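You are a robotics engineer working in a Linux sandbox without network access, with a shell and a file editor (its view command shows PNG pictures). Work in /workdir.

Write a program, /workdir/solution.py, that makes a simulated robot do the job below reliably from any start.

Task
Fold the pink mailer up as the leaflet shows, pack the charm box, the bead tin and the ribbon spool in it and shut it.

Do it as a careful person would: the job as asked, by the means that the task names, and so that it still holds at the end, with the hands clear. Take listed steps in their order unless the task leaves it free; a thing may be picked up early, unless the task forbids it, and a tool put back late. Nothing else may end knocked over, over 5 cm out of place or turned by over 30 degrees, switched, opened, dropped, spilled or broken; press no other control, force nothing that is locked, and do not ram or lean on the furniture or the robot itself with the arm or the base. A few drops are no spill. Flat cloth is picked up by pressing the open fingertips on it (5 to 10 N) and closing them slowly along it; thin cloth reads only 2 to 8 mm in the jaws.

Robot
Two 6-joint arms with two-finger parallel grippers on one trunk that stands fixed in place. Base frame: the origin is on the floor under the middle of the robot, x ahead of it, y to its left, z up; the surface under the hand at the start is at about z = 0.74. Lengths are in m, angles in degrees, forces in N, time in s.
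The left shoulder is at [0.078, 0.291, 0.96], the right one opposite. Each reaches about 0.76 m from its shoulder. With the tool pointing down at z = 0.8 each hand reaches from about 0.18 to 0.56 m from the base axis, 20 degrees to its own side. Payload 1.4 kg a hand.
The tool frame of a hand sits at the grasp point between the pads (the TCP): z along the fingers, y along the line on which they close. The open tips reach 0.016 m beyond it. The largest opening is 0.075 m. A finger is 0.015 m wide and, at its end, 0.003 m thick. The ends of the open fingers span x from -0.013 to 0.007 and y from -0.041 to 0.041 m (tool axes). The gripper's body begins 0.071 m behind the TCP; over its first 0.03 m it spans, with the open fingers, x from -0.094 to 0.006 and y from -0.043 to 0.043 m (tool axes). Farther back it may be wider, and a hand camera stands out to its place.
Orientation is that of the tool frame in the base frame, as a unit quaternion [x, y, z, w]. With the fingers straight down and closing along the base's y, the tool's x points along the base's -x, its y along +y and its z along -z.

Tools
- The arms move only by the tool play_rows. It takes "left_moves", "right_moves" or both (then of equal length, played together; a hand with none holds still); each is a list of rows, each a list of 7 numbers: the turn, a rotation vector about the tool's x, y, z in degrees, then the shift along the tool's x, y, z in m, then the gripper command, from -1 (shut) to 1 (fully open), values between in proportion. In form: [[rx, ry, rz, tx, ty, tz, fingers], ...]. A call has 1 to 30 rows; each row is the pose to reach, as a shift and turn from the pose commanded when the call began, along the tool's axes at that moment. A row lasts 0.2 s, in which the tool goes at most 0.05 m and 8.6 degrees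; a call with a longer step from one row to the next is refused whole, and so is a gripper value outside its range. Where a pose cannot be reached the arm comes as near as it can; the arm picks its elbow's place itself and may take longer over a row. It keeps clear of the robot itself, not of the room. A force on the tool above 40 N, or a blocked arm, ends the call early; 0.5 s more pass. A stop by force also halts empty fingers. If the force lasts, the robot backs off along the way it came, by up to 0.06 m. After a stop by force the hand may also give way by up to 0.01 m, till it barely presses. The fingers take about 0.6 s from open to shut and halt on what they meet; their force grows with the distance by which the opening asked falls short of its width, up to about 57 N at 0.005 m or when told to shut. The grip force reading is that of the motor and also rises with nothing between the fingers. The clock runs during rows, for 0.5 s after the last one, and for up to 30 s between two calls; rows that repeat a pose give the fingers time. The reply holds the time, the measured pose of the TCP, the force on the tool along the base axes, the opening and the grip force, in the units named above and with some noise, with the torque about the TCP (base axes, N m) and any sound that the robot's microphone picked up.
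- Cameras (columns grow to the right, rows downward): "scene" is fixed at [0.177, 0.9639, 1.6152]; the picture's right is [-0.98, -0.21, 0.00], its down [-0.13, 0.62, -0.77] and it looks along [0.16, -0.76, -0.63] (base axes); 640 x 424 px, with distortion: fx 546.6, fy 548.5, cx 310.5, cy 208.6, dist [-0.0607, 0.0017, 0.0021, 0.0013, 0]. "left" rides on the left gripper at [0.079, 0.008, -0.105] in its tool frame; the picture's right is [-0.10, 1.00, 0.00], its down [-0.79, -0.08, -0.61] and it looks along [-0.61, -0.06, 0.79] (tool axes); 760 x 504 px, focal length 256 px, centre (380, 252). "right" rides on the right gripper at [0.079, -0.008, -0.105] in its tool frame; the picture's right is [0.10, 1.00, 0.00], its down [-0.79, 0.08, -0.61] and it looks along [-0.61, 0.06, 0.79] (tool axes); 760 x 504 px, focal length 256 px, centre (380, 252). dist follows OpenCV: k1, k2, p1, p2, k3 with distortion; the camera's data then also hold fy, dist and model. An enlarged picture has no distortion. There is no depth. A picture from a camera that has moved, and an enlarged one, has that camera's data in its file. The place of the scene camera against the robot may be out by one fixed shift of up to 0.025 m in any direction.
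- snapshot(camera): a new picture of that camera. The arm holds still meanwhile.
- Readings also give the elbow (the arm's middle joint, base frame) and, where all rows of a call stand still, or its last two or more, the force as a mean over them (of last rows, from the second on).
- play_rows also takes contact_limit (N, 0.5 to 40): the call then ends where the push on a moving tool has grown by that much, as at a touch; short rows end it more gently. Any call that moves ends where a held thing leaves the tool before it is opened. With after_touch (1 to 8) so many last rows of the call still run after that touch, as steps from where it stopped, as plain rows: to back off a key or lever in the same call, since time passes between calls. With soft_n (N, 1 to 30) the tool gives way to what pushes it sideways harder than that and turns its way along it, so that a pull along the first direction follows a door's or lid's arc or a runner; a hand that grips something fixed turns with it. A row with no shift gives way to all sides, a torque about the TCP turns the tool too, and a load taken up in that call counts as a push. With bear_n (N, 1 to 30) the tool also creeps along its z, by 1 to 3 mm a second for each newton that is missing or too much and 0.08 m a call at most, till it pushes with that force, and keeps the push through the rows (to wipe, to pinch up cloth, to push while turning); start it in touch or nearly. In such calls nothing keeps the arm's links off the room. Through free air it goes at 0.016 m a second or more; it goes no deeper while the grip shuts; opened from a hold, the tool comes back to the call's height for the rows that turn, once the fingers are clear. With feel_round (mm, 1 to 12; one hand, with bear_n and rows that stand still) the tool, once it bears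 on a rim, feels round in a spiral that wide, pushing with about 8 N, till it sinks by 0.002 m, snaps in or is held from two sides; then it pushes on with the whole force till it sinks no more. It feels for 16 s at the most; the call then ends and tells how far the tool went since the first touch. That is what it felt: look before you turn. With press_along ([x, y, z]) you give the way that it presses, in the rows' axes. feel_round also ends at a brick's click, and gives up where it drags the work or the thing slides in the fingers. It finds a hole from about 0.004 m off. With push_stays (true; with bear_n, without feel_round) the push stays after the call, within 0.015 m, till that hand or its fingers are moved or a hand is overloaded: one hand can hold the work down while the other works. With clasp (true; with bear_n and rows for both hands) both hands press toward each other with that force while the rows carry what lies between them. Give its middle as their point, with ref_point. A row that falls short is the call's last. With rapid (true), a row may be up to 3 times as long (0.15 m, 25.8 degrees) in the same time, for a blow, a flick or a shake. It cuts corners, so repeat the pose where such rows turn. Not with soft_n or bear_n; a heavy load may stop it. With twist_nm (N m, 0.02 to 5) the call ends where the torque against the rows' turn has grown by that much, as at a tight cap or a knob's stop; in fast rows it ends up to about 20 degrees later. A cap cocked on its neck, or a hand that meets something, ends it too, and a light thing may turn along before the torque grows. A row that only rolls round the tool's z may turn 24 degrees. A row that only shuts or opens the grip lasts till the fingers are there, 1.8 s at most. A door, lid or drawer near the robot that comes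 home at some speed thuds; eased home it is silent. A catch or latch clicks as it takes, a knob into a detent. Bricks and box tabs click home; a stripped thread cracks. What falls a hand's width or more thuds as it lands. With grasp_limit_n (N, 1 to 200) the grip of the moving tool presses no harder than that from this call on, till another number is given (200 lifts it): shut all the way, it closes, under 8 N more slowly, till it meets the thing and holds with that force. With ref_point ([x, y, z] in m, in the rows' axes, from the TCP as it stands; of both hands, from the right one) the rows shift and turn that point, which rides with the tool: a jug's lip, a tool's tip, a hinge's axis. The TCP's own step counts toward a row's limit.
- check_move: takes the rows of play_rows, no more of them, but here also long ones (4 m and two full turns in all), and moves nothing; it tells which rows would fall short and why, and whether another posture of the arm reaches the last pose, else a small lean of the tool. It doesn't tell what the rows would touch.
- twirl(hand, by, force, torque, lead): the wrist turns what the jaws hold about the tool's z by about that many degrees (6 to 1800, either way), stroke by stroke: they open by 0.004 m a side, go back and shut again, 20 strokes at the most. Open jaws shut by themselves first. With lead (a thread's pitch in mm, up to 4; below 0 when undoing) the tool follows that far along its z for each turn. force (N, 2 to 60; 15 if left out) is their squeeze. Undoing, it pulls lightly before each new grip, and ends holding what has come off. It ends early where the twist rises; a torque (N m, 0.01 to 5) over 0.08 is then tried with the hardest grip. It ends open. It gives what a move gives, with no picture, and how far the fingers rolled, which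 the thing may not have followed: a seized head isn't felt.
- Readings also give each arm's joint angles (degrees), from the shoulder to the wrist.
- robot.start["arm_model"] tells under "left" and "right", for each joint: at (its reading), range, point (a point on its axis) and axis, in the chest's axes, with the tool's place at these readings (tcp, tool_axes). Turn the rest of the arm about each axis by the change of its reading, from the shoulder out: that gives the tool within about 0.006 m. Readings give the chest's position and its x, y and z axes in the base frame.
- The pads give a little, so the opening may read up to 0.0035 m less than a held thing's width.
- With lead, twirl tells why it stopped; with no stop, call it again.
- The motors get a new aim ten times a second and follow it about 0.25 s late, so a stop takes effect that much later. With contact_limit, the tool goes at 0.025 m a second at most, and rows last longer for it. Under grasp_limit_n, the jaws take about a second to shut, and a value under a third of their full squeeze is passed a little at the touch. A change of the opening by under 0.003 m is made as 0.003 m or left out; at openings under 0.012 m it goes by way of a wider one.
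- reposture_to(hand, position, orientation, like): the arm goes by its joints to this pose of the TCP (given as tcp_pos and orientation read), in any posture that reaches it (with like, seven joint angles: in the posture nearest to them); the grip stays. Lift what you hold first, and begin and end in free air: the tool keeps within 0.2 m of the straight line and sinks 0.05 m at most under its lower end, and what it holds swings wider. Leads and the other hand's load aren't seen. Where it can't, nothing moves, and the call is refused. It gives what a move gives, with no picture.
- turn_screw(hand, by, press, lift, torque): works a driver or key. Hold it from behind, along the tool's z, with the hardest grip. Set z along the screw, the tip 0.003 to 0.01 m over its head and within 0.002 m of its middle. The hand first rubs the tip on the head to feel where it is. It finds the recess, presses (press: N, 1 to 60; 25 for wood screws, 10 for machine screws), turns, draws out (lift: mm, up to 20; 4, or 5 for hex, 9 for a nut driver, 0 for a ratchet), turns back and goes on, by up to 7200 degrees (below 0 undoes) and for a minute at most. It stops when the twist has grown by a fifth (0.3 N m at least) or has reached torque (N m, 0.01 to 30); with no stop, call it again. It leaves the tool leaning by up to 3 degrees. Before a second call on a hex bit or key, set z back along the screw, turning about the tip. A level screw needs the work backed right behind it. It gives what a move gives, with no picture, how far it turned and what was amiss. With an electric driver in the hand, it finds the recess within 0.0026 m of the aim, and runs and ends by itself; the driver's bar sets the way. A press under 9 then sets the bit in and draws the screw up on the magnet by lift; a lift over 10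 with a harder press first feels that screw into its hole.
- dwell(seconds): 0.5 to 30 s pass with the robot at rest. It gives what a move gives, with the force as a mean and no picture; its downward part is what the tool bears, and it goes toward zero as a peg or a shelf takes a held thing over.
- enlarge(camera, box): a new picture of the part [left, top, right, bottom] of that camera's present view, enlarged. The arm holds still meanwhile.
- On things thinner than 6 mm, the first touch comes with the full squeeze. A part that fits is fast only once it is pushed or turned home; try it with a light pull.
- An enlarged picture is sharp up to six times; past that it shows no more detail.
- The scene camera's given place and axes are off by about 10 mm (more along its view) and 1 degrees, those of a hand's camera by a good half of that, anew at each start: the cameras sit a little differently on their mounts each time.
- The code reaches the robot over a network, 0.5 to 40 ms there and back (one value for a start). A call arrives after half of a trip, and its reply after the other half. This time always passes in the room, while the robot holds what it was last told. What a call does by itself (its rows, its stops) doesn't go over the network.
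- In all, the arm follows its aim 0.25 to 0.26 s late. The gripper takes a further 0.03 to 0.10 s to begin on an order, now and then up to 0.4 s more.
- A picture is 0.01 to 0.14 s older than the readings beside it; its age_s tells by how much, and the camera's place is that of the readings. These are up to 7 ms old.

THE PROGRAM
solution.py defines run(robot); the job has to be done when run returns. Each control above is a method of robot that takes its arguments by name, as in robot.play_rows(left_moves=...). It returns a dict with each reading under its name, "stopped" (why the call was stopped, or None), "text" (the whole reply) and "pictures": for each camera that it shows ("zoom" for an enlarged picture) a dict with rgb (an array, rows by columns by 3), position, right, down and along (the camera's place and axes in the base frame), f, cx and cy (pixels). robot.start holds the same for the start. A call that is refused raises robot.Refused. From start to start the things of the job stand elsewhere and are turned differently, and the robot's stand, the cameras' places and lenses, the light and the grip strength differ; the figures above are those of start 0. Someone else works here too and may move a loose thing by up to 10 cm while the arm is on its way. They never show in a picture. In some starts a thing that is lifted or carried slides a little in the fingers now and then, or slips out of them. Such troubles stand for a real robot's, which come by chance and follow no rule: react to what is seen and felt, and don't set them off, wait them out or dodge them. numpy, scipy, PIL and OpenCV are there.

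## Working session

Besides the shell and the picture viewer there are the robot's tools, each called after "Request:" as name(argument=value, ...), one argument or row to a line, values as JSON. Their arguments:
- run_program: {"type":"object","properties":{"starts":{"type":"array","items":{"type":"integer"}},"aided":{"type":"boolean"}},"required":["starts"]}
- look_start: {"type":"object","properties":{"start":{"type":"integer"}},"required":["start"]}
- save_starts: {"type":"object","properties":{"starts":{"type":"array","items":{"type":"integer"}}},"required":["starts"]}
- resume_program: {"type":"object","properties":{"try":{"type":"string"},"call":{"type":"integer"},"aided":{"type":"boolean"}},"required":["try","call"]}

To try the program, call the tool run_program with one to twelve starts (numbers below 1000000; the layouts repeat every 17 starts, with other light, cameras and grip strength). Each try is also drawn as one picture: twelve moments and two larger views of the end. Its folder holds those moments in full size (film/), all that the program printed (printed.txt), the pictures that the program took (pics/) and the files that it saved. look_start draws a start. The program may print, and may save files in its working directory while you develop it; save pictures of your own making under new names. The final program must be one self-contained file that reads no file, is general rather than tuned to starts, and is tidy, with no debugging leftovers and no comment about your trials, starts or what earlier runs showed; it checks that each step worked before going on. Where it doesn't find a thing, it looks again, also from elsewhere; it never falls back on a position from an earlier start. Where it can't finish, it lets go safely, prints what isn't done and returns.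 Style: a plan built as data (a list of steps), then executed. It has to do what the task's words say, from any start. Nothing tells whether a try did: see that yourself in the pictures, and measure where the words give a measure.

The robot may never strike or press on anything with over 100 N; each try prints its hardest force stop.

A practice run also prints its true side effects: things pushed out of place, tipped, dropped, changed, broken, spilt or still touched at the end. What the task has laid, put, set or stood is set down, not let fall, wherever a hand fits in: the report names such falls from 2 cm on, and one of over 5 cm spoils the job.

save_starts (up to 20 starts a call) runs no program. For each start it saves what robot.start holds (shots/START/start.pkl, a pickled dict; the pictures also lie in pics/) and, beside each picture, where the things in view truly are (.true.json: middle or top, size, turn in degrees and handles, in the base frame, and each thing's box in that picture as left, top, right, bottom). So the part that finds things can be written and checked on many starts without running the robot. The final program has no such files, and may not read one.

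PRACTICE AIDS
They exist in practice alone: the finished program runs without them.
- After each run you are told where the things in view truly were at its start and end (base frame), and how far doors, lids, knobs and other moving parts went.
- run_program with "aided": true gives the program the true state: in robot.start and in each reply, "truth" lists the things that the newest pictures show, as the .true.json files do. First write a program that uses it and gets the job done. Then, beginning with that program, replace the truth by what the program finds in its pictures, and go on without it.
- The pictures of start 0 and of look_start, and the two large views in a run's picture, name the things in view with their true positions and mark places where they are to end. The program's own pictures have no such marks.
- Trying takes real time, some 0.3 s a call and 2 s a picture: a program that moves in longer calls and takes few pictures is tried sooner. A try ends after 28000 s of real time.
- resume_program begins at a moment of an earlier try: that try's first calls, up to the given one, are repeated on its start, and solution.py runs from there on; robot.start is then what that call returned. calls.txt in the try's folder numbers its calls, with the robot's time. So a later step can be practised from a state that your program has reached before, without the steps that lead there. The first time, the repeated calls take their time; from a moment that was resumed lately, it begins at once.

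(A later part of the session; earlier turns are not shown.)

```bash
cd /workdir && cat src/c_box.py src/c_vision.py src/d_blank.py
```

```text
# ---------------------------------------------------------------- the mailer
# Its axes: origin on the table under the middle of its floor, x from the front wall to the lid, y to the left.

CARD = 0.003


def mirrored(half):
    return half + [(x, -y) for x, y in half[::-1]]


def make_panels():
    """For each panel: its parent, its crease, and its corners in the flat blank, counter-clockwise."""
    table = [("floor", None, (0, 0), (1, 0), mirrored([(59, 93.3), (-59, 93.3)])),
             ("front wall", "floor", (-59, 0), (-1, 0), mirrored([(-59, 90), (-120.8, 90)])),
             ("back wall", "floor", (59, 0), (1, 0), mirrored([(121.5, 90), (59, 90)])),
             ("lid", "back wall", (122.2, 0), (1, 0), mirrored([(234, 82.3), (122.2, 82.3)])),
             ("tuck flap", "lid", (234, 0), (1, 0), mirrored([(291, 56.8), (286, 69), (272.2, 76.7), (234, 76.7)]))]
    ear = [(61.4, 90), (118.7, 90), (116.8, 118.5), (103, 143.4), (65.4, 143.4)]
    for side, s in SIGN.items():
        for name, parent, crease, corners in (
                ("front ear", "front wall", (-90, 90), [(-x, y) for x, y in ear[::-1]]),
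                ("back ear", "back wall", (90, 90), ear),
                ("outer wall", "floor", (0, 93.3), [(-59.8, 93.3), (59.8, 93.3), (59.8, 156.3), (-59.8, 156.3)]),
                ("wall top", side + " outer wall", (0, 156.3), [(-56, 156.3), (56, 156.3), (56, 163.3), (-56, 163.3)]),
                ("inner wall", side + " wall top", (0, 163.3), [(-55.6, 163.3), (55.6, 163.3), (52.8, 222.3), (-52.8, 222.3)]),
                ("lid wing", "lid", (175, 82.3), [(122.5, 82.3), (227.6, 82.3), (209.4, 134.7), (171.4, 134.7), (153.2, 123.5),
                                                  (137.6, 110.4), (127.2, 96.8)])):
            table.append((f"{side} {name}", parent, (crease[0], s * crease[1]), (0, s), [(x, s * y) for x, y in corners[::s]]))
    return {name: Panel(parent, crease, out, corners) for name, parent, crease, out, corners in table}


class Panel:
    """Its own axes: origin in the middle of its crease, x away from the crease, z out of its inner face."""

    def __init__(self, parent, crease, out, corners):
        self.parent = parent
        self.flat = pose(frame(Z, (*out, 0)), (*np.divide(crease, 1000), CARD / 2))
        self.corners = app(inv(self.flat), np.c_[np.divide(corners, 1000), np.full(len(corners), CARD / 2)])


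PANELS = make_panels()


def fold(angles):
    """The pose of each panel in the mailer's axes, with the creases at these angles (0 where none is given).
    The angle "tipped" is that by which the whole has tipped over the crease of its back wall."""
    poses, moved = {}, {None: about(PANELS["back wall"].flat[:3, 3], Y, angles.get("tipped", 0.0))}
    for name, panel in PANELS.items():
        poses[name] = moved[panel.parent] @ panel.flat @ pose(rot(Y, -angles.get(name, 0.0)))
        moved[name] = poses[name] @ inv(panel.flat)
    return poses


# ---------------------------------------------------------------- pictures

class Picture:
    def __init__(self, data):
        self.rgb = np.asarray(data["rgb"])
        self.pose = pose(frame(data["along"], data["right"]), data["position"])
        self.focal = np.array([data["f"], data.get("fy", data["f"])])
        self.centre = np.array([data["cx"], data["cy"]])
        self.distortion = data.get("dist")
        smooth = cv2.GaussianBlur(self.rgb.astype(np.float32), (0, 0), 0.7)
        self.light = smooth.mean(2)
        self.colour = smooth / self.white(smooth)
        red, green, blue = np.moveaxis(self.colour, 2, 0)
        self.pinkness = red + blue - 2 * green

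    def white(self, smooth):
        """The colour of the table top, which is the commonest pale thing."""
        pixels = smooth[::4, ::4].reshape(-1, 3) + 1
        pale = pixels[(np.abs(np.log(pixels[:, 0] / pixels[:, 1]) - 0.05) < 0.15) & (pixels[:, 1] > 90)]
        if len(pale) < 200:
            return np.array([200.0, 190.0, 172.0], np.float32)
        return np.median(pale[pale[:, 1] >= np.median(pale[:, 1])], axis=0)

    def pink(self):
        red, green, blue = np.moveaxis(np.log(self.colour + 0.02), 2, 0)
        return (red - green > 0.17) & (red - green < 0.8) & (blue - green > 0.02) & (red > -1.2)

    def pale(self):
        red, green, blue = np.moveaxis(np.log(self.colour + 0.02), 2, 0)
        return (np.abs(red - green) < 0.12) & (np.abs(blue - green) < 0.2) & (green > -0.6)

    def project(self, points, camera=None):
        """Pixels of points; those behind the camera come out far off the picture."""
        local = app(inv(self.pose if camera is None else camera), points)
        x, y = np.moveaxis(local[..., :2] / np.maximum(local[..., 2:], 1e-4), -1, 0)
        if self.distortion is not None:
            k1, k2, p1, p2, k3 = self.distortion
            r = np.minimum(x * x + y * y, 1.0)
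            scale = 1 + r * (k1 + r * (k2 + r * k3))
            x, y = x * scale + 2 * p1 * x * y + p2 * (r + 2 * x * x), y * scale + 2 * p2 * x * y + p1 * (r + 2 * y * y)
        return self.centre + self.focal * np.stack([x, y], -1)

    def from_above(self, image, T, xs, ys):
        """The image spread over the grid xs, ys of the plane z = 0 of the pose T; zero outside the view."""
        grid = np.stack([*np.meshgrid(xs, ys), np.zeros((len(ys), len(xs)))], -1)
        pixels = np.clip(self.project(app(T, grid)), -50, 5000).astype(np.float32)
        return cv2.remap(image.astype(np.float32), pixels, None, cv2.INTER_LINEAR)


def find_fingertips(pictures):
    """Directions to both fingertips in the camera's axes, from enlarged pictures with different backgrounds."""
    light = np.max([p.light / np.percentile(p.light, 70) for p in pictures], axis=0)
    dark = light < (np.percentile(light, 5) + np.percentile(light, 50)) / 2
    count, labels, stats, _ = cv2.connectedComponentsWithStats(dark.astype(np.uint8))
    fingers = sorted(range(1, count), key=lambda i: -stats[i, cv2.CC_STAT_AREA])[:2]
    if len(fingers) < 2 or min(stats[fingers, cv2.CC_STAT_AREA]) < 1500:
        raise Trouble("a hand's camera does not show its fingertips")
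    focal, centre, tips = pictures[0].focal, pictures[0].centre, []
    for finger in fingers:
        rows, columns = np.nonzero(labels == finger)
        tip = np.array([columns[rows < rows.min() + 0.006 * focal[0]].mean(), rows.min()])
        tips.append((tip - centre) / focal)
    return np.array(sorted(tips, key=lambda tip: tip[0]))


def edge_marks(corners, spacing=0.004):
    """Points along the sides of a closed outline, and the direction of the side at each."""
    points, directions = [], []
    for a, b in zip(corners, np.roll(corners, -1, axis=0)):
        length = np.linalg.norm(b - a)
        if length >= 0.005:
            count = max(1, int((length - 0.003) / spacing))
            along = 0.0015 + (np.arange(count) + 0.5) / count * (length - 0.003)
            points += [a + (b - a) * t / length for t in along]
            directions += [(b - a) / length] * count
    return np.array(points), np.array(directions)


def find_edges(picture, camera, points, directions, outward, reach):
    """Search across each edge point for the end of the pink: which were found, where, and the edge's normal."""
    pixels = picture.project(points, camera)
    tangent = picture.project(points + 1e-4 * directions, camera) - pixels
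    normal = tangent[:, ::-1] * (-1, 1) / (np.linalg.norm(tangent, axis=1, keepdims=True) + 1e-12)
    normal *= np.sign(((picture.project(points + 1e-4 * outward, camera) - pixels) * normal).sum(1, keepdims=True))
    offsets = np.arange(-reach - 3, reach + 3.1, 0.5)
    where = np.moveaxis(pixels[:, None] + normal[:, None] * offsets[:, None], -1, 0)[::-1]
    pinkness = map_coordinates(picture.pinkness, where, order=1, cval=np.nan)
    green = map_coordinates(picture.colour[..., 1], where, order=1)
    drop = np.nan_to_num(pinkness[:, :-6] - pinkness[:, 6:], nan=-1.0)
    index, best = np.arange(len(points)), drop[:, 3:-3].argmax(1) + 3
    before, peak, after = (drop[index, best + k] for k in (-1, 0, 1))
    fine = np.clip(0.5 * (before - after) / np.minimum(before - 2 * peak + after, -1e-6), -1, 1)
    found = (peak > 0.1) & (green[index, np.minimum(best + 14, len(offsets) - 1)] > 0.45)
    return found, pixels + normal * (offsets[best + 3] + 0.5 * fine)[:, None], normal


# ---------------------------------------------------------------- the flat blank

HALF_OUTLINE = np.array([
    (-110, 0), (-111.5, 5.4), (-115.3, 9.3), (-120.8, 10.8), (-120.8, 90), (-118.7, 90), (-116.8, 118.5), (-103, 143.4),
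    (-65.4, 143.4), (-61.4, 139), (-59.8, 139), (-59.8, 156.3), (-55.9, 156.3), (-52.8, 222.3), (52.8, 222.3),
    (55.9, 156.3), (59.8, 156.3), (59.8, 139), (61.4, 139), (65.4, 143.4), (103, 143.4), (116.8, 118.5), (118.7, 90),
    (120.8, 90), (122.5, 82), (127.2, 96.8), (137.6, 110.4), (153.2, 123.5), (171.4, 134.7), (209.4, 134.7),
    (227.6, 82.3), (234.8, 82.3), (234.8, 76.8), (272.2, 76.6), (280.8, 73.3), (288.3, 65.6), (291, 56.8), (291, 0)]) / 1000
OUTLINE = np.vstack([HALF_OUTLINE, (HALF_OUTLINE * (1, -1))[-2:0:-1]])


def match_outline(pictures, vote, outline, yaws):
    """The pose on the table at which the outline best encloses the votes for it, and how well it does (up to 1)."""
    cell = 0.005
    xs, ys = np.arange(-0.2, 1.1, cell), np.arange(-0.9, 0.8, cell)
    votes = np.clip(sum(p.from_above(vote(p), on_table(0, 0, 0), xs, ys) for p in pictures), -1, 1)
    half, best = int(np.linalg.norm(outline, axis=1).max() / cell) + 8, (-1, None)
    for yaw in yaws:
        shape = np.zeros((2 * half + 1, 2 * half + 1), np.float32)
        cv2.fillPoly(shape, [np.round(outline @ rot(Z, yaw)[:2, :2].T / cell + half).astype(np.int32)], 1)
        pattern = 2 * shape - cv2.dilate(shape, np.ones((13, 13)))
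        _, score, _, (i, j) = cv2.minMaxLoc(cv2.matchTemplate(votes, pattern, cv2.TM_CCORR) / np.abs(pattern).sum())
        if score > best[0]:
            best = score, on_table(xs[i + half], ys[j + half], yaw)
    return best[1], best[0]


def find_blank(pictures):
    return match_outline(pictures, lambda p: p.pink() * 1.0 - p.pale(), OUTLINE, range(-180, 180, 3))


def fit_flat(picture, mailer):
    """The camera's pose in the axes of the flat blank, from its outline; None if that is not seen well."""
    points, directions = edge_marks(np.c_[OUTLINE, np.full(len(OUTLINE), CARD)])
    outward, camera = np.cross(Z, directions), inv(mailer) @ picture.pose
    for reach in (45, 45, 35, 25, 18, 12, 6, 4, 3):
        found, edges, normals = find_edges(picture, camera, points, directions, outward, reach)

        def misses(v):
            across = ((picture.project(points[found], camera @ nudge(v)) - edges[found]) * normals[found]).sum(1)
            return np.r_[across, v * (0.5, 0.5, 0.5, 0.03, 0.03, 0.03)]

        fit = least_squares(misses, np.zeros(6), loss="cauchy", f_scale=reach / 5, x_scale=(1, 1, 1, 4, 4, 4), max_nfev=25)
        camera = camera @ nudge(fit.x)
    return camera if (np.abs(fit.fun[:-6]) < 0.7).sum() > 140 else None


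# ---------------------------------------------------------------- calibration

TIP_BOX = [260, 150, 500, 290]
TIP_OPENING = 0.06
TIP_MARKS = np.array([(0.004, side * (TIP_OPENING / 2 + 0.0015), 0.016) for side in (-1, 1)])


def viewing_poses(arm, mailer, count):
    """Varied poses low over the blank from which the hand's camera sees it, in an order that is short to travel."""
    draw, poses = np.random.default_rng(0).uniform, []
    for _ in range(4000):
        T = downward(app(mailer, draw((-0.12, -0.2, 0.07), (0.15, 0.2, 0.15))), *draw((-90, -15, -40), (90, 35, 40)))
        camera, sight = app(T, (0.079, 0, -0.105)), T[:3, :3] @ (-0.4, 0, 0.9)
        seen = camera + sight * (TABLE - camera[2]) / sight[2]
        clear = min(camera[0], app(T, (-0.044, 0, -0.2))[0]) > 0.21
        if clear and np.linalg.norm(seen - app(mailer, (0.04, 0, 0))) < 0.13 and arm.room(T) > 10:
            poses.append(T)
        if len(poses) == count:
            break
    ordered = [arm.aim]
    while poses:
        ordered.append(poses.pop(np.argmin([np.dot(apart(ordered[-1], T), (1, 0.004)) for T in poses])))
    return ordered[1:]


def calibrate(rig, side, mailer, count=14):
    """Fit the arm and its camera to views of the flat blank. Returns the blank's pose, as fitted along with them."""
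    arm, views, close_ups = rig.arms[side], [], []
    for i, T in enumerate(viewing_poses(arm, mailer, count)):
        rig.go(side, T, opening=TIP_OPENING, linger=2)
        camera = fit_flat(rig.look(side), mailer)
        if camera is not None:
            views.append((arm.q, arm.trailing, arm.weight(arm.q), camera))
        if i % 4 == 1:
            close_ups.append(rig.look(side, TIP_BOX))
    if len(views) < count / 2:
        raise Trouble(f"the {side} camera does not see the blank well")
    tips = find_fingertips(close_ups)
    marks = TIP_MARKS + np.outer((-0.5, 0.5), Y) * (rig.width(side) - TIP_OPENING)

    def blank(v):
        return mailer @ nudge((0, 0, v[-3], v[-2], v[-1], 0))

    def misses(v):
        arm.calibrate(v[:-3] * SPREAD)
        rows = []
        for q, trailing, weight, camera in views:
            error = inv(arm.true_pose(q, trailing, weight)) @ blank(v) @ camera @ inv(arm.mount)
            rows += [error[:3, 3] / 0.0007, np.degrees(rotvec(error[:3, :3])) / 0.12]
        local = app(inv(arm.mount), marks)
        rows.append((local[:, :2] / local[:, 2:] - tips).ravel() / 0.001)
        return np.concatenate(rows + [v[:-3], v[-3:] * ((0.1, 0.01, 0.01) if side == "right" else (10, 5, 5))])

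    fit = least_squares(misses, np.r_[arm.values / SPREAD, 0, 0, 0], method="lm", max_nfev=300)
    fit = least_squares(misses, fit.x, loss="soft_l1", f_scale=1.5, max_nfev=8)
    arm.calibrate(fit.x[:-3] * SPREAD)
    return blank(fit.x)
```

```bash
cd /workdir && cat src/g_bench.py old/e_hands.py
```

```text
# ---------------------------------------------------------------- what the hands can do to the mailer

def grip(x, y, lean, flip):
    """The tool's pose in a panel's axes, with its tips at x, y. Without lean (toward y) they point at the crease."""
    z = np.array([-cos(lean), sin(lean), 0])
    R = np.column_stack([np.cross(flip * Z, z), flip * Z, z])
    return pose(R, np.array([x, y, 0]) - R @ TIP)


class Bench(Rig):
    """The robot at the mailer, whose pose is self.M. Points, directions and forces are given in the mailer's axes."""

    def __init__(self, robot):
        super().__init__(robot)
        self.M, self.angles = None, {}
        self.holder = None                        # the hand that holds the mailer down, and its force
        self.busy = dict.fromkeys(SIDES, False)   # the hands that are at the mailer

    def angle(self, name):
        return self.angles.get(name, 0.0)

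    def vec(self, v):
        return np.asarray(v, float) @ self.M[:3, :3].T

    def panel(self, name, changes=None):
        """A panel's pose in the mailer's axes, with some creases at other angles than they have now."""
        return fold({**self.angles, **(changes or {})})[name]

    def place(self, name, changes=None, M=None):
        return (self.M if M is None else M) @ self.panel(name, changes)

    def hand(self, point, z, x, at=TIP):
        """The tool's pose that has its point `at` on `point`, its z along z and its x about along x."""
        R = frame(z, x)
        return self.M @ pose(R, np.asarray(point, float) - R @ at)

    def off(self, T, by):
        return shifted(T, self.vec(by))

    # looking

    def lookout(self, side):
        """A pose high on the hand's own side from which its camera faces the mailer."""
        target, arm, best = app(self.M, (0.04, 0, 0.04)), self.arms[side], (-np.inf, None)
        for ahead, aside, up in product((0.13, 0.2, 0.07), (0.26, 0.33), (0.31, 0.26)):
            sight = np.array([ahead, -SIGN[side] * aside, -up])
            for swivel in (0, 30, 60):
                R = frame(sight, rot(Z, SIGN[side] * swivel) @ (sight * (-1, -1, 0))) @ rot(Y, 14)
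                T = pose(R, target - sight - R @ arm.mount[:3, 3])
                room = min(arm.room(T), 500 * (T[0, 3] - 0.2))
                if room > 12:
                    return T
                best = max(best, (room, T), key=lambda pair: pair[0])
        return best[1]

    def park(self, *sides):
        self.move({side: self.arms[side].swing([self.lookout(side)]) for side in sides}, step=0.04, linger=1)

    def see(self, *loose):
        """Bring the free hands to their lookouts and find the mailer's pose and its creases' angles anew.
        The creases named as loose may be anywhere."""
        free = [side for side in SIDES if not self.busy[side]]
        self.park(*free)
        self.estimate([self.look_at(side, self.outline()) for side in free], loose)

    def glance(self, side):
        """Make sure, from where the hand is, that the mailer has not been moved in the meantime."""
        if not any(self.busy.values()) and not in_place(self.look(side), self.M, self.angles):
            raise Trouble("the mailer has been moved")

    def outline(self):
        return np.vstack([app(self.M @ T, PANELS[name].corners) for name, T in fold(self.angles).items()])

    def look_at(self, side, points, margin=0.04):
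        """A picture enlarged to the surroundings of these points."""
        arm = self.arms[side]
        local = app(inv(arm.pose @ arm.mount), points)
        depth = np.maximum(local[:, 2:], 0.05)
        pixels, pad = arm.centre + arm.focal * local[:, :2] / depth, arm.focal * margin / depth
        low, high = (pixels - pad).min(0), (pixels + pad).max(0)
        half = arm.centre * min(1, ((high - low) / 2 / arm.centre).max())
        middle = np.clip((low + high) / 2, half, 2 * arm.centre - half)
        return self.look(side, np.r_[middle - half, middle + half].astype(int).tolist())

    def estimate(self, pictures, loose):
        self.M, self.angles = track(pictures, self.M, self.angles, loose)

    # moving

    def approach(self, side, goals, opening):
        self.travel(side, goals, opening=opening, linger=1)
        self.glance(side)
        self.busy[side] = True

    def leave(self, side, path):
        self.go(side, path)
        self.busy[side] = False
        if self.holder and self.holder[0] == side:
            self.holder = None

    def press(self, side, T, force):
        """Hold the mailer down with the hand at this pose."""
        self.go(side, T, -force * Z, step=0.015, linger=1)
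        self.holder = side, force

    def work(self, side, path, pushes=0.0, opening=None, **options):
        """Move one hand, pushing as told; a hand that holds the mailer down leans against that push."""
        if opening is not None:
            self.arms[side].opening = opening
        path = np.reshape(path, (-1, 4, 4))
        paths, pushes = {side: path}, {side: self.vec(np.broadcast_to(pushes, (len(path), 3)))}
        if self.holder and self.holder[0] != side:
            other, force = self.holder
            paths[other], pushes[other] = self.arms[other].aim, -force * Z - 0.5 * pushes[side][-1] * (1, 1, 0)
        self.move(paths, pushes, **options)

    def insist(self, side, path, most):
        """Go through the poses one by one, each time with the force that the hand felt last, up to a limit."""
        for T in path:
            force = self.arms[side].felt() @ self.M[:3, :3]
            self.work(side, T, force * min(1, most / (np.linalg.norm(force) + 1e-9)), step=0.015)

    def pinch(self, side, name, G, run_up=0.05, opening=0.04, by_way_of=()):
        T = self.place(name) @ G
        self.approach(side, [*by_way_of, back(T, run_up)], opening)
        self.go(side, T, step=0.02, linger=1)
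        if not 0.0012 < self.fingers(side, 0) < 0.005:
            raise Trouble(f"the {side} hand has missed the {name}")

    def let_go(self, side, run_up=0.07, opening=0.04):
        arm = self.arms[side]
        self.go(side, arm.aim)
        self.fingers(side, opening)
        self.leave(side, back(arm.aim, run_up))

    def stand_off(self):
        """Take the hands off whatever they are at, out along their fingers and up."""
        for side in sorted(SIDES, key=lambda side: bool(self.holder) and self.holder[0] == side):
            arm = self.arms[side]
            if not self.busy[side]:
                continue
            self.go(side, arm.pose)
            if self.width(side) > 0.001:
                self.fingers(side, min(self.width(side) + 0.02, 0.075))
            for distance, rise in ((0.06, 0.05), (0.06, 0.0), (0.03, 0.03), (0.0, 0.0)):
                try:
                    out = back(arm.aim, distance)
                    self.leave(side, [out, shifted(out, rise * Z)])
                    break
                except Trouble:
                    continue
# ---------------------------------------------------------------- what the hands can do to the mailer

TIP = (0, 0, 0.016)


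def grip(x, y, lean, flip):
    """The tool's pose in a panel's axes, with its tips at x, y. Without lean (toward y) they point at the crease."""
    z = np.array([-cos(lean), sin(lean), 0])
    R = np.column_stack([np.cross(flip * Z, z), flip * Z, z])
    return pose(R, np.array([x, y, 0]) - R @ TIP)


def back(T, distance):
    return T @ pose(None, (0, 0, -distance))


class Bench(Rig):
    """The robot at the mailer, whose pose is self.M. Points, directions and forces are given in the mailer's axes."""

    holder = None

    def hand(self, point, z, x, at=TIP):
        """The tool's pose that has its point `at` on `point`, its z along z and its x about along x."""
        R = frame(z, x)
        return self.M @ pose(R, np.asarray(point, float) - R @ at)

    def vec(self, v):
        return np.asarray(v, float) @ self.M[:3, :3].T

    def tip(self, side, at=TIP):
        return app(inv(self.M) @ self.arms[side].pose, at)

    def hold(self, side, point, z, x, force):
        T = self.hand(point, z, x)
        self.go(side, [pose(None, 0.08 * Z) @ T, pose(None, 0.008 * Z) @ T], opening=0)
        self.go(side, T, -3 * Z, step=0.01)
        self.go(side, T, -force * Z, linger=1)
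        self.holder = side, force

    def unhold(self, side, rise=0.08):
        T = self.arms[side].aim
        self.go(side, [T, pose(None, rise * Z) @ T])
        self.holder = None

    def work(self, side, path, pushes=0.0, opening=None, **options):
        """Move one hand, pushing as told; a hand that holds the mailer down leans against that push."""
        if opening is not None:
            self.arms[side].opening = opening
        path = np.reshape(path, (-1, 4, 4))
        paths, pushes = {side: path}, {side: self.vec(np.broadcast_to(pushes, (len(path), 3)))}
        if self.holder:
            other, force = self.holder
            paths[other], pushes[other] = self.arms[other].aim, -force * Z - 0.5 * pushes[side][-1] * (1, 1, 0)
        return self.move(paths, pushes, **options)

    def place(self, panel, changes=None, M=None):
        return (self.M if M is None else M) @ fold({**self.angles, **(changes or {})})[panel]

    def pinch(self, side, panel, G, run_up=0.05, opening=0.04):
        T = self.place(panel) @ G
        self.travel(side, back(T, run_up), opening=opening)
        self.go(side, T, step=0.02, linger=1)
        return self.fingers(side, 0)

    def let_go(self, side, run_up=0.05, opening=0.04):
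        arm = self.arms[side]
        self.go(side, arm.aim)
        self.fingers(side, opening)
        self.go(side, back(arm.aim, run_up))
        if self.holder and self.holder[0] == side:
            self.holder = None

    def follow(self, side, poses, ways, force, most=12.0, stride=0.010, trace=None):
        """Push a panel along a path of poses, each time with the force that it took last, along that pose's way.
        Returns the forces felt, by the index of the pose that was reached."""
        arm, tips, felt, reached = self.arms[side], app_each(poses, TIP), [], 0
        length = np.r_[0, np.cumsum(np.linalg.norm(np.diff(tips, axis=0), axis=1))]
        for _ in range(int(length[-1] / stride) + 12):
            goal = min(np.searchsorted(length, length[reached] + stride), len(poses) - 1)
            self.work(side, poses[goal], force * ways[reached], step=0.015)
            reached = np.linalg.norm(tips - app(arm.pose, TIP), axis=1).argmin()
            force = float(np.clip(arm.felt() @ self.vec(ways[reached]), 0, most))
            felt.append((reached, force))
            if trace:
                trace(reached, force)
            if length[-1] - length[reached] < 0.003 or force == most:
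                break
        return np.array(felt)

    def drag(self, goal):
        """Press on both inner walls and slide the mailer. The fingers slip a third of the way, so they go farther."""
        spots = {side: (0, 0.2 * s, CARD) for side, s in SIGN.items()}

        def on(side, M, height=0.0):
            p = app(M, spots[side]) + height * Z
            out = (p - self.arms[side].points[0]) * (1, 1, 0)
            z = -Z + unit(out) * np.interp(np.linalg.norm(out), (0.42, 0.66), (0, 0.9))
            R = frame(z, -out)
            return pose(R, p - R @ TIP)

        M = self.M
        ends = [between(M, goal, t) for t in np.linspace(0, 1.45, 9)[1:]]
        self.move({side: [on(side, M, 0.1), on(side, M, 0.01)] for side in SIDES}, opening=0)
        self.move({side: on(side, M) for side in SIDES}, {side: -5 * Z for side in SIDES}, linger=1)
        pushes = {side: [-5 * Z + 2 * unit(on(side, b)[:3, 3] - on(side, a)[:3, 3]) for a, b in zip([M] + ends, ends)] for side in SIDES}
        self.move({side: [on(side, T) for T in ends] for side in SIDES}, pushes, step=0.015, linger=2)
        self.move({side: [on(side, ends[-1]), on(side, ends[-1], 0.1)] for side in SIDES})
```

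```bash
cd /workdir && cat dev/dv.py dev/ex.py dry.sh lg.sh
```

```text
import sys,glob,pickle,os
for _f in sorted(glob.glob('/workdir/src/*.py')): exec(compile(open(_f).read(),_f,'exec'),globals())
np.set_printoptions(suppress=True,linewidth=200,formatter={'float':lambda x:f'{x:g}','int':str})
SH={'front wall':'FW','back wall':'BW','lid':'LID'}
class Dev(Bench):
    n=0; truth=None
    def call(s,name,**kw):
        if s.robot is None: return dry_call(s,name,kw)
        r=Bench.call(s,name,**kw); s.n+=1
        if 'truth' in r: s.truth=r['truth']
        if name in('play_rows','reposture_to'):
            for l in r['text'].split('\n'):
                if not l.startswith(('clock','left_','right_','chest','stops so','left joints','right joints')): print('    !',s.n,l[:200].replace('the force on the tool changed by as much as was asked; the commanded pose now lies on the row\'s line, as far along as the tool got','touch'))
        return r
    def __getstate__(s):
        d=dict(s.__dict__); d.pop('robot'); d['reply']={k:v for k,v in d['reply'].items() if k!='pictures'}; return d
    def save(s,name):
        if not DRY: pickle.dump(s,open(f'state_{name}.pkl','wb')); print(f'== saved {name} at call {s.n}')
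    def T(s): return {t['name']:t for t in (s.truth or [])}
    def angs(s):
        if DRY: return __import__('collections').defaultdict(lambda:45)
        sh=lambda n:SH.get(n[12:],''.join(w[0] for w in n.split()[2:]).upper())
        return {sh(n):t['now'] for n,t in sorted(s.T().items()) if 'now' in t}
    def trueM(s):
        m=s.T()['pink mailer']; return on_table(*m['centre'][:2],m['yaw']+90)
    def rep(s,k,tag='',pt=(0,0,.016),only=None):
        if DRY: return
        a=s.arms[k]; I=inv(s.M); p=app(I@a.pose,pt)*1000; e=app(I@a.aim,pt)*1000-p; m=s.T().get('pink mailer',{'centre':[0,0,0],'yaw':0,'tilt':0})
        c=app(I,m['centre'])*1000
        print(f'{s.n:3d} {tag:8s}{k[0]}',np.round(p,1),'aim+',np.round(e).astype(int),'felt',np.round(I[:3,:3]@a.felt(),1),f'w{s.width(k)*1000:.1f}','| box',np.round(c).astype(int),round(m['yaw']+90-heading(s.M)),m['tilt'],' '.join(f'{n}={v:.0f}' for n,v in s.angs().items() if (abs(v)>1.5 if only is None else n in only)))
    def note_command(s,arm,part,stopped):
        Bench.note_command(s,arm,part,stopped)
        if DRY: arm.q=arm.wanted
    def look(s,*a,**k):
        return None if DRY else Bench.look(s,*a,**k)
    def scene(s,half=0.2,at=(0.03,0,0.05)):
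        if DRY: return
        sc=s.sc; pts=sc.project(app(s.M,np.array(at)+half*np.array([(1,0,0),(-1,0,0),(0,1,0),(0,-1,0)])))
        c=pts.mean(0); w=np.abs(pts-c).max(); 
        s.call('enlarge',camera='scene',box=[int(max(0,c[0]-w)),int(max(0,c[1]-w*.66)),int(min(639,c[0]+w)),int(min(423,c[1]+w*.66))])
def quiet():
    if not DRY: sys.stdout=open('log.txt','w',buffering=1)
DRY=bool(os.environ.get('DRY'))
def guarded(f):
    def run(robot):
        quiet()
        try: f(robot)
        except Exception as e:
            import traceback; tb=traceback.extract_tb(e.__traceback__)
            print('CRASH',repr(e)[:300],[(os.path.basename(t.filename),t.lineno) for t in tb][1:])
    return run
def dry_call(s,name,kw):
    s.n+=1
    if name=='play_rows':
        import plan
        L={}
        for k,a in s.arms.items():
            rows=kw.get(k+'_moves'); L[k]=np.array([a.command@nudge(np.r_[r[:3],np.array(r[3:6])*1000]) for r in rows] if rows else [a.command]*len(next(v for n,v in kw.items() if n.endswith('_moves'))))
        worst={}
        for i in range(len(L['left'])):
            g,far,room,q=plan.gaps('left',L['left'][i:i+1],s.arms['left'].opening,np.eye(4),{},('right',L['right'][i],s.arms['right'].opening))
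            g2,far2,room2,_=plan.gaps('right',L['right'][i:i+1],s.arms['right'].opening,np.eye(4),{})
            for n,d,f in (('hands',g['other'][0],far),('plateL',g['plate'][0],far),('plateR',g2['plate'][0],far2)):
                if d.min()<worst.get(n,(0.008,))[0]: worst[n]=(d.min(),f[d.argmin()],i)
            for n,r in (('roomL',room[0]),('roomR',room2[0])):
                if r/1000<worst.get(n,(0.005,))[0]: worst[n]=(r/1000,0,i)
        if worst:
            import traceback; ln=[t.lineno for t in traceback.extract_stack() if t.filename.endswith('solution.py')]
            print('   dry',s.n,'line',ln,' '.join(f'{n}:{d*1000:.0f}@{f*1000:.0f}r{i}' for n,(d,f,i) in worst.items()))
    return {'text':'','stopped':None}
def load(robot,run,name):
    s=pickle.load(open(f'/workdir/runs/{run}/state_{name}.pkl','rb')); s.robot=robot
    for a in s.arms.values(): a.__dict__.setdefault('push',np.zeros(3))
    return s
def tool(M,point,z,x,at=(0,0,.016)):
    R=frame(z,x); return M@pose(R,np.asarray(point,float)-R@at)
def relocate(b,k):
    p=b.look(k); C=fit_flat(p,b.M)
    if C is None: print('   relocate failed'); return b.M
    M=p.pose@inv(C); print('   relocated',np.round(app(inv(b.M),M[:3,3])*1000,1),round(heading(M)-heading(b.M),1)); 
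    b.M=on_table(M[0,3],M[1,3],heading(M)); return b.M
def truthM(b):
    T=b.T(); A=[];B=[]
    for n,p in (('front wall',(-59,0)),('back wall',(59,0)),('left outer wall',(0,93.3)),('right outer wall',(0,-93.3))):
        if 'pink mailer '+n in T: A.append(p);B.append(T['pink mailer '+n]['pivot'][:2])
    A=np.array(A+[(0,0)])/1000;B=np.array(B+[T['pink mailer']['centre'][:2]]); a=A-A.mean(0); c=B-B.mean(0)
    yaw=np.degrees(np.arctan2((a[:,0]*c[:,1]-a[:,1]*c[:,0]).sum(),(a*c).sum())) if len(A)>2 else T['pink mailer']['yaw']+90
    return on_table(*(B.mean(0)-rot(Z,yaw)[:2,:2]@A.mean(0)),yaw)
def sync(b,guess=None):
    b.__dict__.setdefault('angles',{})
    if DRY: b.angles=dict(b.angles,**(guess or {})); return b.M
    T=b.T(); b.angles=dict(b.angles,**{n[12:]:t['now'] for n,t in T.items() if 'now' in t})
    if 'pink mailer' in T: b.angles['tipped']=T['pink mailer']['tilt'] if T['pink mailer']['tilt']>5 and b.angles.get('right outer wall',0)<20 else 0
    P=fold(b.angles); N=[n for n in('front wall','back wall','left outer wall','right outer wall','left front ear','right front ear','left back ear','right back ear') if 'pink mailer '+n in T]
    A=np.array([P[n][:2,3] for n in N]); B=np.array([T['pink mailer '+n]['pivot'][:2] for n in N]); 
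    k=[i for i,n in enumerate(N) if 'wall' in n]
    if len(k)>1: A,B=A[k],B[k]
    a=A-A.mean(0); c=B-B.mean(0)
    yaw=np.degrees(np.arctan2((a[:,0]*c[:,1]-a[:,1]*c[:,0]).sum(),(a*c).sum()))
    M=on_table(*(B.mean(0)-rot(Z,yaw)[:2,:2]@A.mean(0)),yaw)
    if not hasattr(b,'off'): b.off=b.M@inv(M)
    b.M=b.off@M; return b.M
ABB={'FW':'front wall','BW':'back wall','LID':'lid','TF':'tuck flap','TIP':'tipped'}
for _s in SIDES:
    for _n in ('front ear','back ear','outer wall','wall top','inner wall','lid wing'): ABB[(_s[0]+''.join(w[0] for w in _n.split())).upper()]=_s+' '+_n
def ang(**k): return {ABB[a]:v for a,v in k.items()}
from dv import *
OTHER={'left':'right','right':'left'}
def holder(b,s,force=10,FW=83):
    G=grip(.032,-SIGN[s]*.06,SIGN[s]*27,SIGN[s]); T=b.place('front wall')@G
    b.travel(s,pose(None,.03*Z)@back(T,.07),opening=.04); b.pinch(s,'front wall',G,.05); b.G=G
    b.go(s,b.place('front wall',ang(FW=FW))@G,-force*Z); b.holder=s,force; b.angles['front wall']=FW
def carry(b,Ms):
    s,f=b.holder
    b.go(s,b.arms[s].aim,-1*Z); b.go(s,[b.place('front wall',M=M)@b.G for M in Ms],-1*Z,step=.025); b.M=Ms[-1]; b.go(s,b.arms[s].aim,-f*Z)
def park(b,s): b.travel(s,downward((.28,.2 if s=='left' else -.45,.96),0))
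EARS={'RFE':[((.1,.56,-.82),(0,.8,.6)),((0,.56,-.83),(-.2,.8,.58)),((-.15,.56,-.82),(-.2,.8,.58))],
   'RBE':[((0,.7,-.7),(-1,0,0)),((0,.6,-.8),(-.3,.8,.58)),((.28,.56,-.78),(0,.8,.58))],
   'LFE':[((.2,-.7,-.67),(0,.7,-.7)),((.1,-.74,-.67),(.1,.66,-.7)),((-.14,-.72,-.68),(.25,.66,-.7))],
   'LBE':[((0,-.78,-.62),(-1,0,0)),((.05,-.74,-.66),(-.1,.66,-.7)),((.3,-.74,-.6),(.5,.66,-.6))]}
def ear(b,e,hold=5,top=None):
    s='left' if e[0]=='L' else 'right'; keys=EARS[e]; g=SIGN[s]; top=top or (170 if e[1]=='B' else 165)
    def at(a):
        z,x=[[np.interp(a,(55,105,170),[k[j][i] for k in keys]) for i in range(3)] for j in(0,1)]; h=np.interp(a,(30,90),(.022,.032))
        if e[1]=='B':
            psi=np.interp(a,(20,70,160),(0,10,50)); z=np.array([sin(psi),-g*cos(psi),-.9]); x=(-cos(psi),-g*sin(psi),0); h=.02
        P=fold({**b.angles,**ang(**{e:a})})[ABB[e]]; p=app(P,(np.interp(a,(30,90),(.044,.041)),0,-.007))
        p+=P[:3,1]*(h-p[2])/P[2,1]; return b.hand(p,z,x),P[:3,2]
    T=at(-33)[0]; b.travel(s,[pose(None,b.vec((-.06 if e[1]=='B' else .05,g*.07,.06)))@T,pose(None,b.vec((0,g*.04,.005)))@T],opening=0); b.work(s,T); b.rep(s,e)
    for As,f in(((-10,20,40,60),1.3),((80,100,120,140),1.3),((155,top),2)):
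        T,D=zip(*map(at,As)); b.work(s,T,f*np.array(D),step=.015); b.rep(s,f'{e}{As[-1]}',only=('FW','BW',e))
    b.call('dwell',seconds=hold); T=[at(a)[0] for a in(150,120,95,75)]
    b.work(s,T+[pose(None,b.vec((0,g*.04,.07)))@T[-1]]); b.rep(s,'rest'); sync(b,ang(**{e:95}))
def raise_back(b,s):
    g=SIGN[s]; w=s+' lid wing'
    def at(a):
        P=fold({**b.angles,'back wall':a})[w]; return b.hand(app(P,(.036,g*.015,-.010)),(.2,-g*.88,-.42),(-1,0,0)),P[:3,2]
    a0=b.angles['back wall']; T=at(a0-8)[0]; b.travel(s,[pose(None,b.vec((-.08,g*.08,.02)))@T,pose(None,b.vec((0,g*.045,0)))@T]); b.work(s,T); b.rep(s,'behind')
    T,D=zip(*map(at,np.linspace(a0,100,4))); b.work(s,T,.7*np.array(D),step=.015); b.rep(s,'pushed'); b.call('dwell',seconds=1)
    T=at(80)[0]; b.work(s,[T,pose(None,b.vec((0,g*.05,0)))@T]); b.rep(s,'free'); sync(b,ang(BW=82))
def side_pose(b,s,sz,t,w=0,lean=25,u=0):
    n=SIGN[s]*Y; z=(-Z*cos(t)-n*sin(t))*cos(lean)+X*sin(lean); at=(0,-np.sign(frame(z,-X)[:,1]@n)*w/2,.016)
    return b.hand(n*(.0933+sz[0])+Z*sz[1]+X*u,z,-X,at),at
def raise_side(b,s):
    o,f=b.holder; n=SIGN[s]*Y; S=lambda *a,**k:side_pose(b,s,*a,**k)[0]; b.angles['front wall']=91; H=b.place('front wall')@b.G
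    b.travel(s,[S((.16,.1),45),S((.155,.03),50)],opening=0)
    b.go(o,H,0*Z); b.go(o,b.M@pose(None,.02*Z)@about(-n*.093,X,4*SIGN[s])@inv(b.M)@H,step=.015); b.rep(o,'lifted')
    b.go(s,[S((.15,.008),50),S((.105,.008),50)],step=.02); b.rep(s,'under')
    b.go(o,H,step=.015); b.go(o,H,-f*Z); b.rep(o,'down')
    for As in((15,30),(45,60),(75,88)):
        b.work(s,[S((.1*cos(a-5),.1*sin(a-5)),np.interp(a,(40,90),(50,35))) for a in As],[1.2*(Z*cos(a)-n*sin(a)) for a in As],step=.02); b.rep(s,f'up{As[-1]}')
def pry(b,s,N=3,A=62):
    n=SIGN[s]*Y; w=.05; E=n*.2223; hinge=n*.0933
    zt=lambda t:(-Z*cos(t)-n*sin(t))*cos(15)+X*sin(15); at=(.0,np.sign(frame(zt(6),-X)[:,1]@n)*w/2,.016)
    H=lambda p,t=6:b.hand(p,zt(t),-X,at); W=lambda *a,**k:b.work(s,*a,**k)
    b.travel(s,H(E+.015*n+.09*Z),opening=w); W(H(E+.008*n+.006*Z),linger=1)
    W([H(E+.007*n)]*2,[0*Z,-2*Z],step=.01); W(H(E),-3*n-2*Z,step=.01); b.rep(s,'edge',at)
    As=np.linspace(0,A,7)[1:]; arc=lambda a,r=.129:hinge+r*(n*cos(a)+Z*sin(a))
    W([H(arc(a,.129-a*.00005),6+.3*a) for a in As],[-N*(n*cos(a)+Z*sin(a))+min(a/16,1)*(Z*cos(a)-n*sin(a)) for a in As],step=.02); b.rep(s,'up',at)
    W([H(arc(A*.55,.13),12),H(arc(A*.55,.155),12),H(arc(A*.7,.2),12)],step=.015); b.rep(s,'free',at); sync(b,ang(**{s[0].upper()+'OW':20}))
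def reposition(b,Ms):
    G=grip(.032,0,0,-1); T=b.place('front wall')@G
    b.travel('right',back(T,.09),opening=.04); b.pinch('right','front wall',G,.05); b.rep('right','pinch')
    b.go('right',[b.place('front wall',M=M)@G for M in Ms],-1*Z,step=.025); b.M=Ms[-1]; b.let_go('right',.08); b.rep('right','carried'); sync(b)
def roll_side(b,s,w=.045):
    n=SIGN[s]*Y; S=lambda *a,**k:side_pose(b,s,*a,w=w,**k)[0]; at=side_pose(b,s,(0,0),0,w)[1]; O=[s[0].upper()+k for k in('OW','WT','IW','FE','BE')]+['BW','FW']
    b.work(s,S((.018,.09),35),opening=w,linger=2); b.rep(s,'open',at,O)
    for sz,t,f in(((-.004,.09),35,(-3.5,0)),((-.017,.084),33,(-4,-3)),((-.025,.073),28,(-3,-5)),((-.027,.063),22,(-1.5,-6)),((-.032,.052),16,(-1,-5)),((-.036,.038),8,(0,-3)),((-.036,.016),0,(0,-1))):
        b.work(s,S(sz,t,lean=22),f[0]*n+f[1]*Z,step=.015); b.rep(s,f'{sz[1]}',at,O)
    b.arms[s].opening=.028; b.work(s,side_pose(b,s,(-.017,.022),0,.028,32,.012)[0],linger=1); b.rep(s,'w28',only=O)
    P=lambda z,lean=48,u=.032:side_pose(b,s,(-.0035,z),0,0,lean,u)[0]
    b.work(s,side_pose(b,s,(-.017,.024),0,.028,48,.032)[0],step=.015); b.rep(s,'leant',only=O)
    b.work(s,P(.024),opening=.0125,linger=3); b.rep(s,'w12',only=O); b.save('squeezed'+s[0])
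def press_side(b,s,forces=(8,14,20,25,30,35)):
    O=[s[0].upper()+k for k in('OW','WT','IW','FE','BE')]+['BW','FW']; P=lambda z,lean=48,u=.032:side_pose(b,s,(-.0035,z),0,0,lean,u)[0]
    b.arms[s].contact=(.004,0,-.071)
    for f in forces:
        b.work(s,P(.012),-f*Z,step=.015,linger=1); b.rep(s,f'press{f}',only=O)
    b.fingers(s,0); b.rep(s,'shut',only=O); b.fingers(s,.0135);  b.rep(s,'loose',only=O); b.fingers(s,0); b.rep(s,'shut',only=O); b.look(s); b.save('pressed'+s[0])
    b.work(s,P(.018)); b.rep(s,'unloaded',only=O); b.arms[s].contact=TIP
    b.fingers(s,.03); b.rep(s,'opened',only=O); b.go(s,pose(None,.07*Z)@b.arms[s].aim); b.rep(s,'free',only=O); b.look(s)
def swap(b,s):
    o=OTHER[s]; park(b,s); b.let_go(o,.07); park(b,o); sync(b); holder(b,s); sync(b); b.rep(s,'hold')
def lid_holder(b,k='left',force=8):
    G=grip(-.012,0,20,-1); T=b.place('left lid wing')@G
    b.travel(k,pose(None,b.vec((-.03,0,.02)))@back(T,.12),opening=.04); b.pinch(k,'left lid wing',G,.085); b.rep(k,'pinch')
    b.angles.update(ang(BW=91,LID=-18)); b.go(k,b.place('left lid wing')@G,-force*Z,step=.015,linger=1); b.rep(k,'bw'); b.G=G
def raise_side2(b,s,lift=.028):
    o,f=b.holder; n=SIGN[s]*Y; S=lambda *a,**k:side_pose(b,s,*a,**k)[0]; H=b.arms[o].aim
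    b.travel(s,[S((.16,.1),45),S((.155,.03),50)],opening=0)
    b.go(o,H,0*Z); b.go(o,b.M@pose(None,lift*Z)@about(-n*.093,X,4*SIGN[s])@inv(b.M)@H,step=.015); b.rep(o,'lifted')
    b.go(s,[S((.15,.007),55),S((.118,.007),55)],step=.02); b.rep(s,'under')
    b.go(o,H,step=.015); b.go(o,H,-f*Z); b.rep(o,'down')
    for As in((15,30,45,60),(75,88)):
        b.work(s,[S(np.interp(a,(10,60),(.116,.1))*np.array((cos(a-5),sin(a-5))),np.interp(a,(40,90),(50,35))) for a in As],[1.2*(Z*cos(a)-n*sin(a)) for a in As],step=.02); b.rep(s,f'up{As[-1]}')
ROLL=((12,8,15,35,34,-5,-2),(36,12,14,35,34,-5,-5.5),(62,15,13,32,34,-3.5,-9),(85,20,13,28,34,-1,-11.5),(90,40,16,20,28,0,-11),(90,60,20,10,22,0,-9),(90,76,24,2,16,0,-8),(90,88,30,0,11,0,-6))
def roll_pose(b,s,wt,iw,r,t,w,ow=90,lean=22):
    n=SIGN[s]*Y; z=(-Z*cos(t)-n*sin(t))*cos(lean)+X*sin(lean); at=(.007,-np.sign(frame(z,-X)[:,1]@n)*w/2000,.016)
    P=fold({s+' outer wall':ow,s+' wall top':wt,s+' inner wall':iw})[s+' inner wall']
    return b.hand(app(P,(r/1000,0,-.0015)),z,-X,at),at
def roll2(b,s,table=ROLL):
    n=SIGN[s]*Y; O=[s[0].upper()+k for k in('OW','WT','IW','FE','BE')]+['BW','FW']
    T,at=roll_pose(b,s,3,3,17,35,34,ow=78); b.work(s,T,-1.5*n,opening=.034,linger=1,step=.015); b.rep(s,'open',at,O)
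    for wt,iw,r,t,w,fn,fz in table:
        T,at=roll_pose(b,s,wt,iw,r,t,w); b.work(s,T,fn*n+fz*Z,opening=w/1000,step=.015); b.rep(s,f'{wt},{iw}',at,O)
def zoom(b,s,p,half=40):
    if DRY: return
    a=b.arms[s]; C=a.pose@a.mount; q=app(inv(C),app(b.M,p)); x,y=380+256*q[0]/q[2],252+256*q[1]/q[2]
    if not(half<x<760-half and half*.66<y<504-half*.66): print('not in view',x,y); return
    return b.look(s,[int(x-half),int(y-half*.66),int(x+half),int(y+half*.66)])
def tab(b,s):
    if DRY: return
    A=b.angs(); k=s[0].upper(); o,w,i=A[k+'OW'],A[k+'WT'],A[k+'IW']
    print(f'      {o} {w} {i} tab v={93.3+63*cos(o)+7*cos(o+w)+64*cos(o+w+i):.1f} z={1.5+63*sin(o)+7*sin(o+w)+64*sin(o+w+i):.1f} grip {b.reply[s+"_finger_force"]}')
ROLL=((12,8,15,35,34,-5,-2),(36,12,14,35,34,-5,-5.5),(62,15,13,32,34,-3.5,-9),(85,20,13,28,34,-1,-11),(90,33,22,20,34,0,-7),(90,50,32,10,34,0,-4))
def latch(b,s):
    O=[s[0].upper()+k for k in('OW','WT','IW','FE','BE')]+['BW','FW']
    P=lambda z,w:side_pose(b,s,(.0015-w/2,z),0,0,22,0)[0]
    b.work(s,P(.016,.034),step=.01); b.rep(s,'low',only=O); tab(b,s)
    for w in (.028,.023,.018,.013,.009):
        b.work(s,P(.016+(.028-w)*.2,w),opening=w,linger=2); tab(b,s)
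    b.call('dwell',seconds=1); b.work(s,P(.014,.009),-5*Z,step=.01,linger=2); b.rep(s,'down',only=O); tab(b,s)
def leave(b,s):
    b.go(s,b.arms[s].pose); b.fingers(s,.04); b.go(s,pose(None,.08*Z)@b.arms[s].aim); b.rep(s,'free'); tab(b,s)
def holder2(b,s,force=8,FW=90):
    G=grip(.032,-SIGN[s]*.045,SIGN[s]*18,SIGN[s]); T=b.place('front wall')@G
    b.travel(s,pose(None,.03*Z)@back(T,.07),opening=.04); b.pinch(s,'front wall',G,.05); b.G=G
    b.go(s,b.place('front wall',ang(FW=FW))@G,-force*Z); b.holder=s,force; b.angles['front wall']=FW
ROLL=((12,8,15,35,34,-5,-2),(36,12,14,35,34,-5,-5.5),(62,15,13,32,34,-4.5,-8.5),(85,20,13,28,34,-3,-11))
def roll3(b,s):
    n=SIGN[s]*Y; O=[s[0].upper()+k for k in('OW','WT','IW','FE','BE')]+['BW','FW']
    roll2(b,s,ROLL)
    P=lambda z,w,t=0:side_pose(b,s,(.0015-w/2,z),t,0,22,0)[0]
    T,at=roll_pose(b,s,72,10,18,25,34); b.work(s,T,-2*n-2*Z,step=.015); b.rep(s,'eased',at,O)
    b.work(s,P(.066,.046,8),-2*n-2*Z,opening=.046,step=.015,linger=1); b.rep(s,'wide',at,O)
    b.work(s,P(.044,.046),-2*n-5*Z,step=.015); b.rep(s,'z44',at,O)
    b.work(s,P(.03,.038),-1*n-5*Z,opening=.038,step=.015); b.rep(s,'z30',at,O)
    b.work(s,P(.016,.038),-3*Z,step=.015); b.rep(s,'z16',at,O)
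def wall_holder(b,s,force=6):
    P=lambda z,w:side_pose(b,s,(.0015-w/2,z),0,0,22,0)[0]
    b.go(s,b.arms[s].pose); b.fingers(s,.016); b.go(s,P(.03,.009),step=.01,linger=1); b.fingers(s,.006); b.go(s,b.arms[s].aim,-force*Z); b.holder=s,force; b.rep(s,'wallhold'); tab(b,s)
def raise_side3(b,s,lift=.003,roll=9):
    o,f=b.holder; n=SIGN[s]*Y; S=lambda *a,**k:side_pose(b,s,*a,**k)[0]; H=b.arms[o].aim
    b.travel(s,[S((.16,.1),45),S((.155,.03),50)],opening=0)
    b.go(o,H,0*Z); b.go(o,b.M@pose(None,lift*Z)@about(-n*.093,X,roll*SIGN[s])@inv(b.M)@H,step=.015); b.rep(o,'lifted')
    b.go(s,[S((.15,.007),55),S((.118,.007),55)],step=.02); b.rep(s,'under')
    b.go(o,H,step=.015); b.go(o,H,-f*Z); b.rep(o,'down')
    for As in((15,30,45,60),(75,88)):
        b.work(s,[S(np.interp(a,(10,60),(.116,.1))*np.array((cos(a-5),sin(a-5))),np.interp(a,(40,90),(50,35))) for a in As],[1.2*(Z*cos(a)-n*sin(a)) for a in As],step=.02); b.rep(s,f'up{As[-1]}')
def wall_carry(b,M,s='right'):
    H=inv(b.M)@b.arms[s].aim; b.go(s,b.arms[s].aim,-1*Z); b.go(s,M@H,-1*Z,step=.025,linger=1); b.M=M; b.go(s,b.arms[s].aim,-5*Z); b.rep(s,'carried')
def WG(s,lean=57,a=.072,d=.036): return grip(d,-SIGN[s]*(a-.0528),SIGN[s]*lean,-SIGN[s])
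def st(b,s,tag,at=TIP):
    b.rep(s,tag,at,only=()); A=b.angs(); DRY or print("      ",{k:A.get(k) for k in("LID","TF","LLW","RLW","FW","BW")})
def prop(b,force=12):
    z=np.array([sin(38)*cos(22),-cos(38)*cos(22),-sin(22)]); H=lambda p:b.hand(p,z,(-cos(38),-sin(38),0),(-.007,0,.016)); u=-.02
    b.go('left',[H((u-.02,.13,.085)),H((u-.008,.1,.078)),H((u-.006,.068,.073))],opening=0,step=.02); b.go('left',H((u,.068,.068)),-3*Z,step=.01); b.go('left',H((u,.068,.066)),-force*Z); b.holder='left',force; st(b,'left','prop')
def vee(b,lid,th,p,w,r=.04):
    P=fold({**b.angles,**ang(LID=lid,TF=th)})['tuck flap']
    return b.hand(app(P,(r,0,-.0015)),(cos(p),0,-sin(p)),-Y,(0,w/2,.016)),P[:3,2]
def servo(b,s,T,most=8,n=2,**k):
    a=b.arms[s]
    for _ in range(n):
        f=b.M[:3,:3].T@(a.felt() if not DRY else 0*Z); f=f*min(1,most/(np.linalg.norm(f)+1e-9)); b.work(s,T,f,step=.015,**k)
def vclamp(b,lid,th,r=.038,r2=None,dp=0):
    A=fold({**b.angles,**ang(LID=lid,TF=th)}); n=app(A['tuck flap'],(r,0,-.0015)); f=app(A['lid'],(.1118-(r2 or r),0,-.0015)); y=unit(n-f); w=np.linalg.norm(n-f)
    return b.hand((n+f)/2,np.cross(y,Y),-Y),w
ITEMS={'charm box':(.056,-.022,-.022),'bead tin':(.048,.036,-.002),'ribbon spool':(.05,.054,.048)}
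def pack(b,name):
    s='left'; a=b.arms[s]; w,v0,v1=ITEMS[name]
    b.travel(s,downward((.42,.17,.90),-20),opening=.075); b.look(s)
    t=b.T()[name] if not DRY else {'centre':[.42,.15,.752],'yaw':-99}; c=np.array(t['centre']); br=np.degrees(np.arctan2(*(c[:2]-a.points[0,:2])[::-1]))
    yaw=(t['yaw']+90+90)%180-90 if name=='charm box' else br
    I=pose(rot(Z,yaw),(c[0],c[1],.744))
    for lean in range(0,50,5):
        R=downward((0,0,0),0,lean)[:3,:3]; G=pose(R,np.array([0,0,.007])-R@TIP)
        if a.room(pose(None,.05*Z)@I@G)>10: break
    print(name,'lean',lean)
    b.travel(s,pose(None,.06*Z)@I@G); b.look(s); b.go(s,I@G,step=.02,linger=1); b.rep(s,'at',only=())
    print('   width',b.fingers(s,0,grasp_limit_n=15),b.reply.get('left_finger_force')); b.call('dwell',seconds=.5); print('   width',b.width(s),b.reply.get('left_finger_force'),b.T().get(name))
    P=lambda v,z:b.M@pose(rot(Z,-90),(.003,v,.003+z))@G
    b.go(s,pose(None,.08*Z)@I@G); b.travel(s,P(v0,.08)); b.look(s); print('   over',b.width(s),b.T().get(name))
    b.go(s,P(v0,.02),step=.02); b.go(s,[P(v0,.004),P(v1,.004)],step=.01,linger=1); b.rep(s,'slid',only=()); b.go(s,P(v1,-.001),-1.5*Z,step=.01,linger=1); b.rep(s,'down',only=())
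    b.go(s,a.pose); b.fingers(s,w+.008); b.go(s,P(v1,.09),step=.025); b.look(s); b.rep(s,'free',only=())
    for n in ITEMS:
        t=b.T().get(n)
        if t: print('     ',n,np.round(app(inv(b.M),t['centre'])*1000),t['yaw'],t['tilt'])
#!/bin/bash
cd /workdir; DRY=1 python3 -c "
import runpy; runpy.run_path('/workdir/solution.py')['run'](None)" 2>&1 | tail -${1:-25}
#!/bin/bash
d=$(ls -d /workdir/runs/* | tail -1); echo $d; cat $d/log.txt | cut -c1-${W:-230}; tail -12 $d/printed.txt | cut -c1-200
if [ -n "$1" ]; then python3 /workdir/mont.py $1 $2 $(ls $d/pics/*_${3:-zoom}.png | grep -v /000_ | tail -${4:-12}); fi
```

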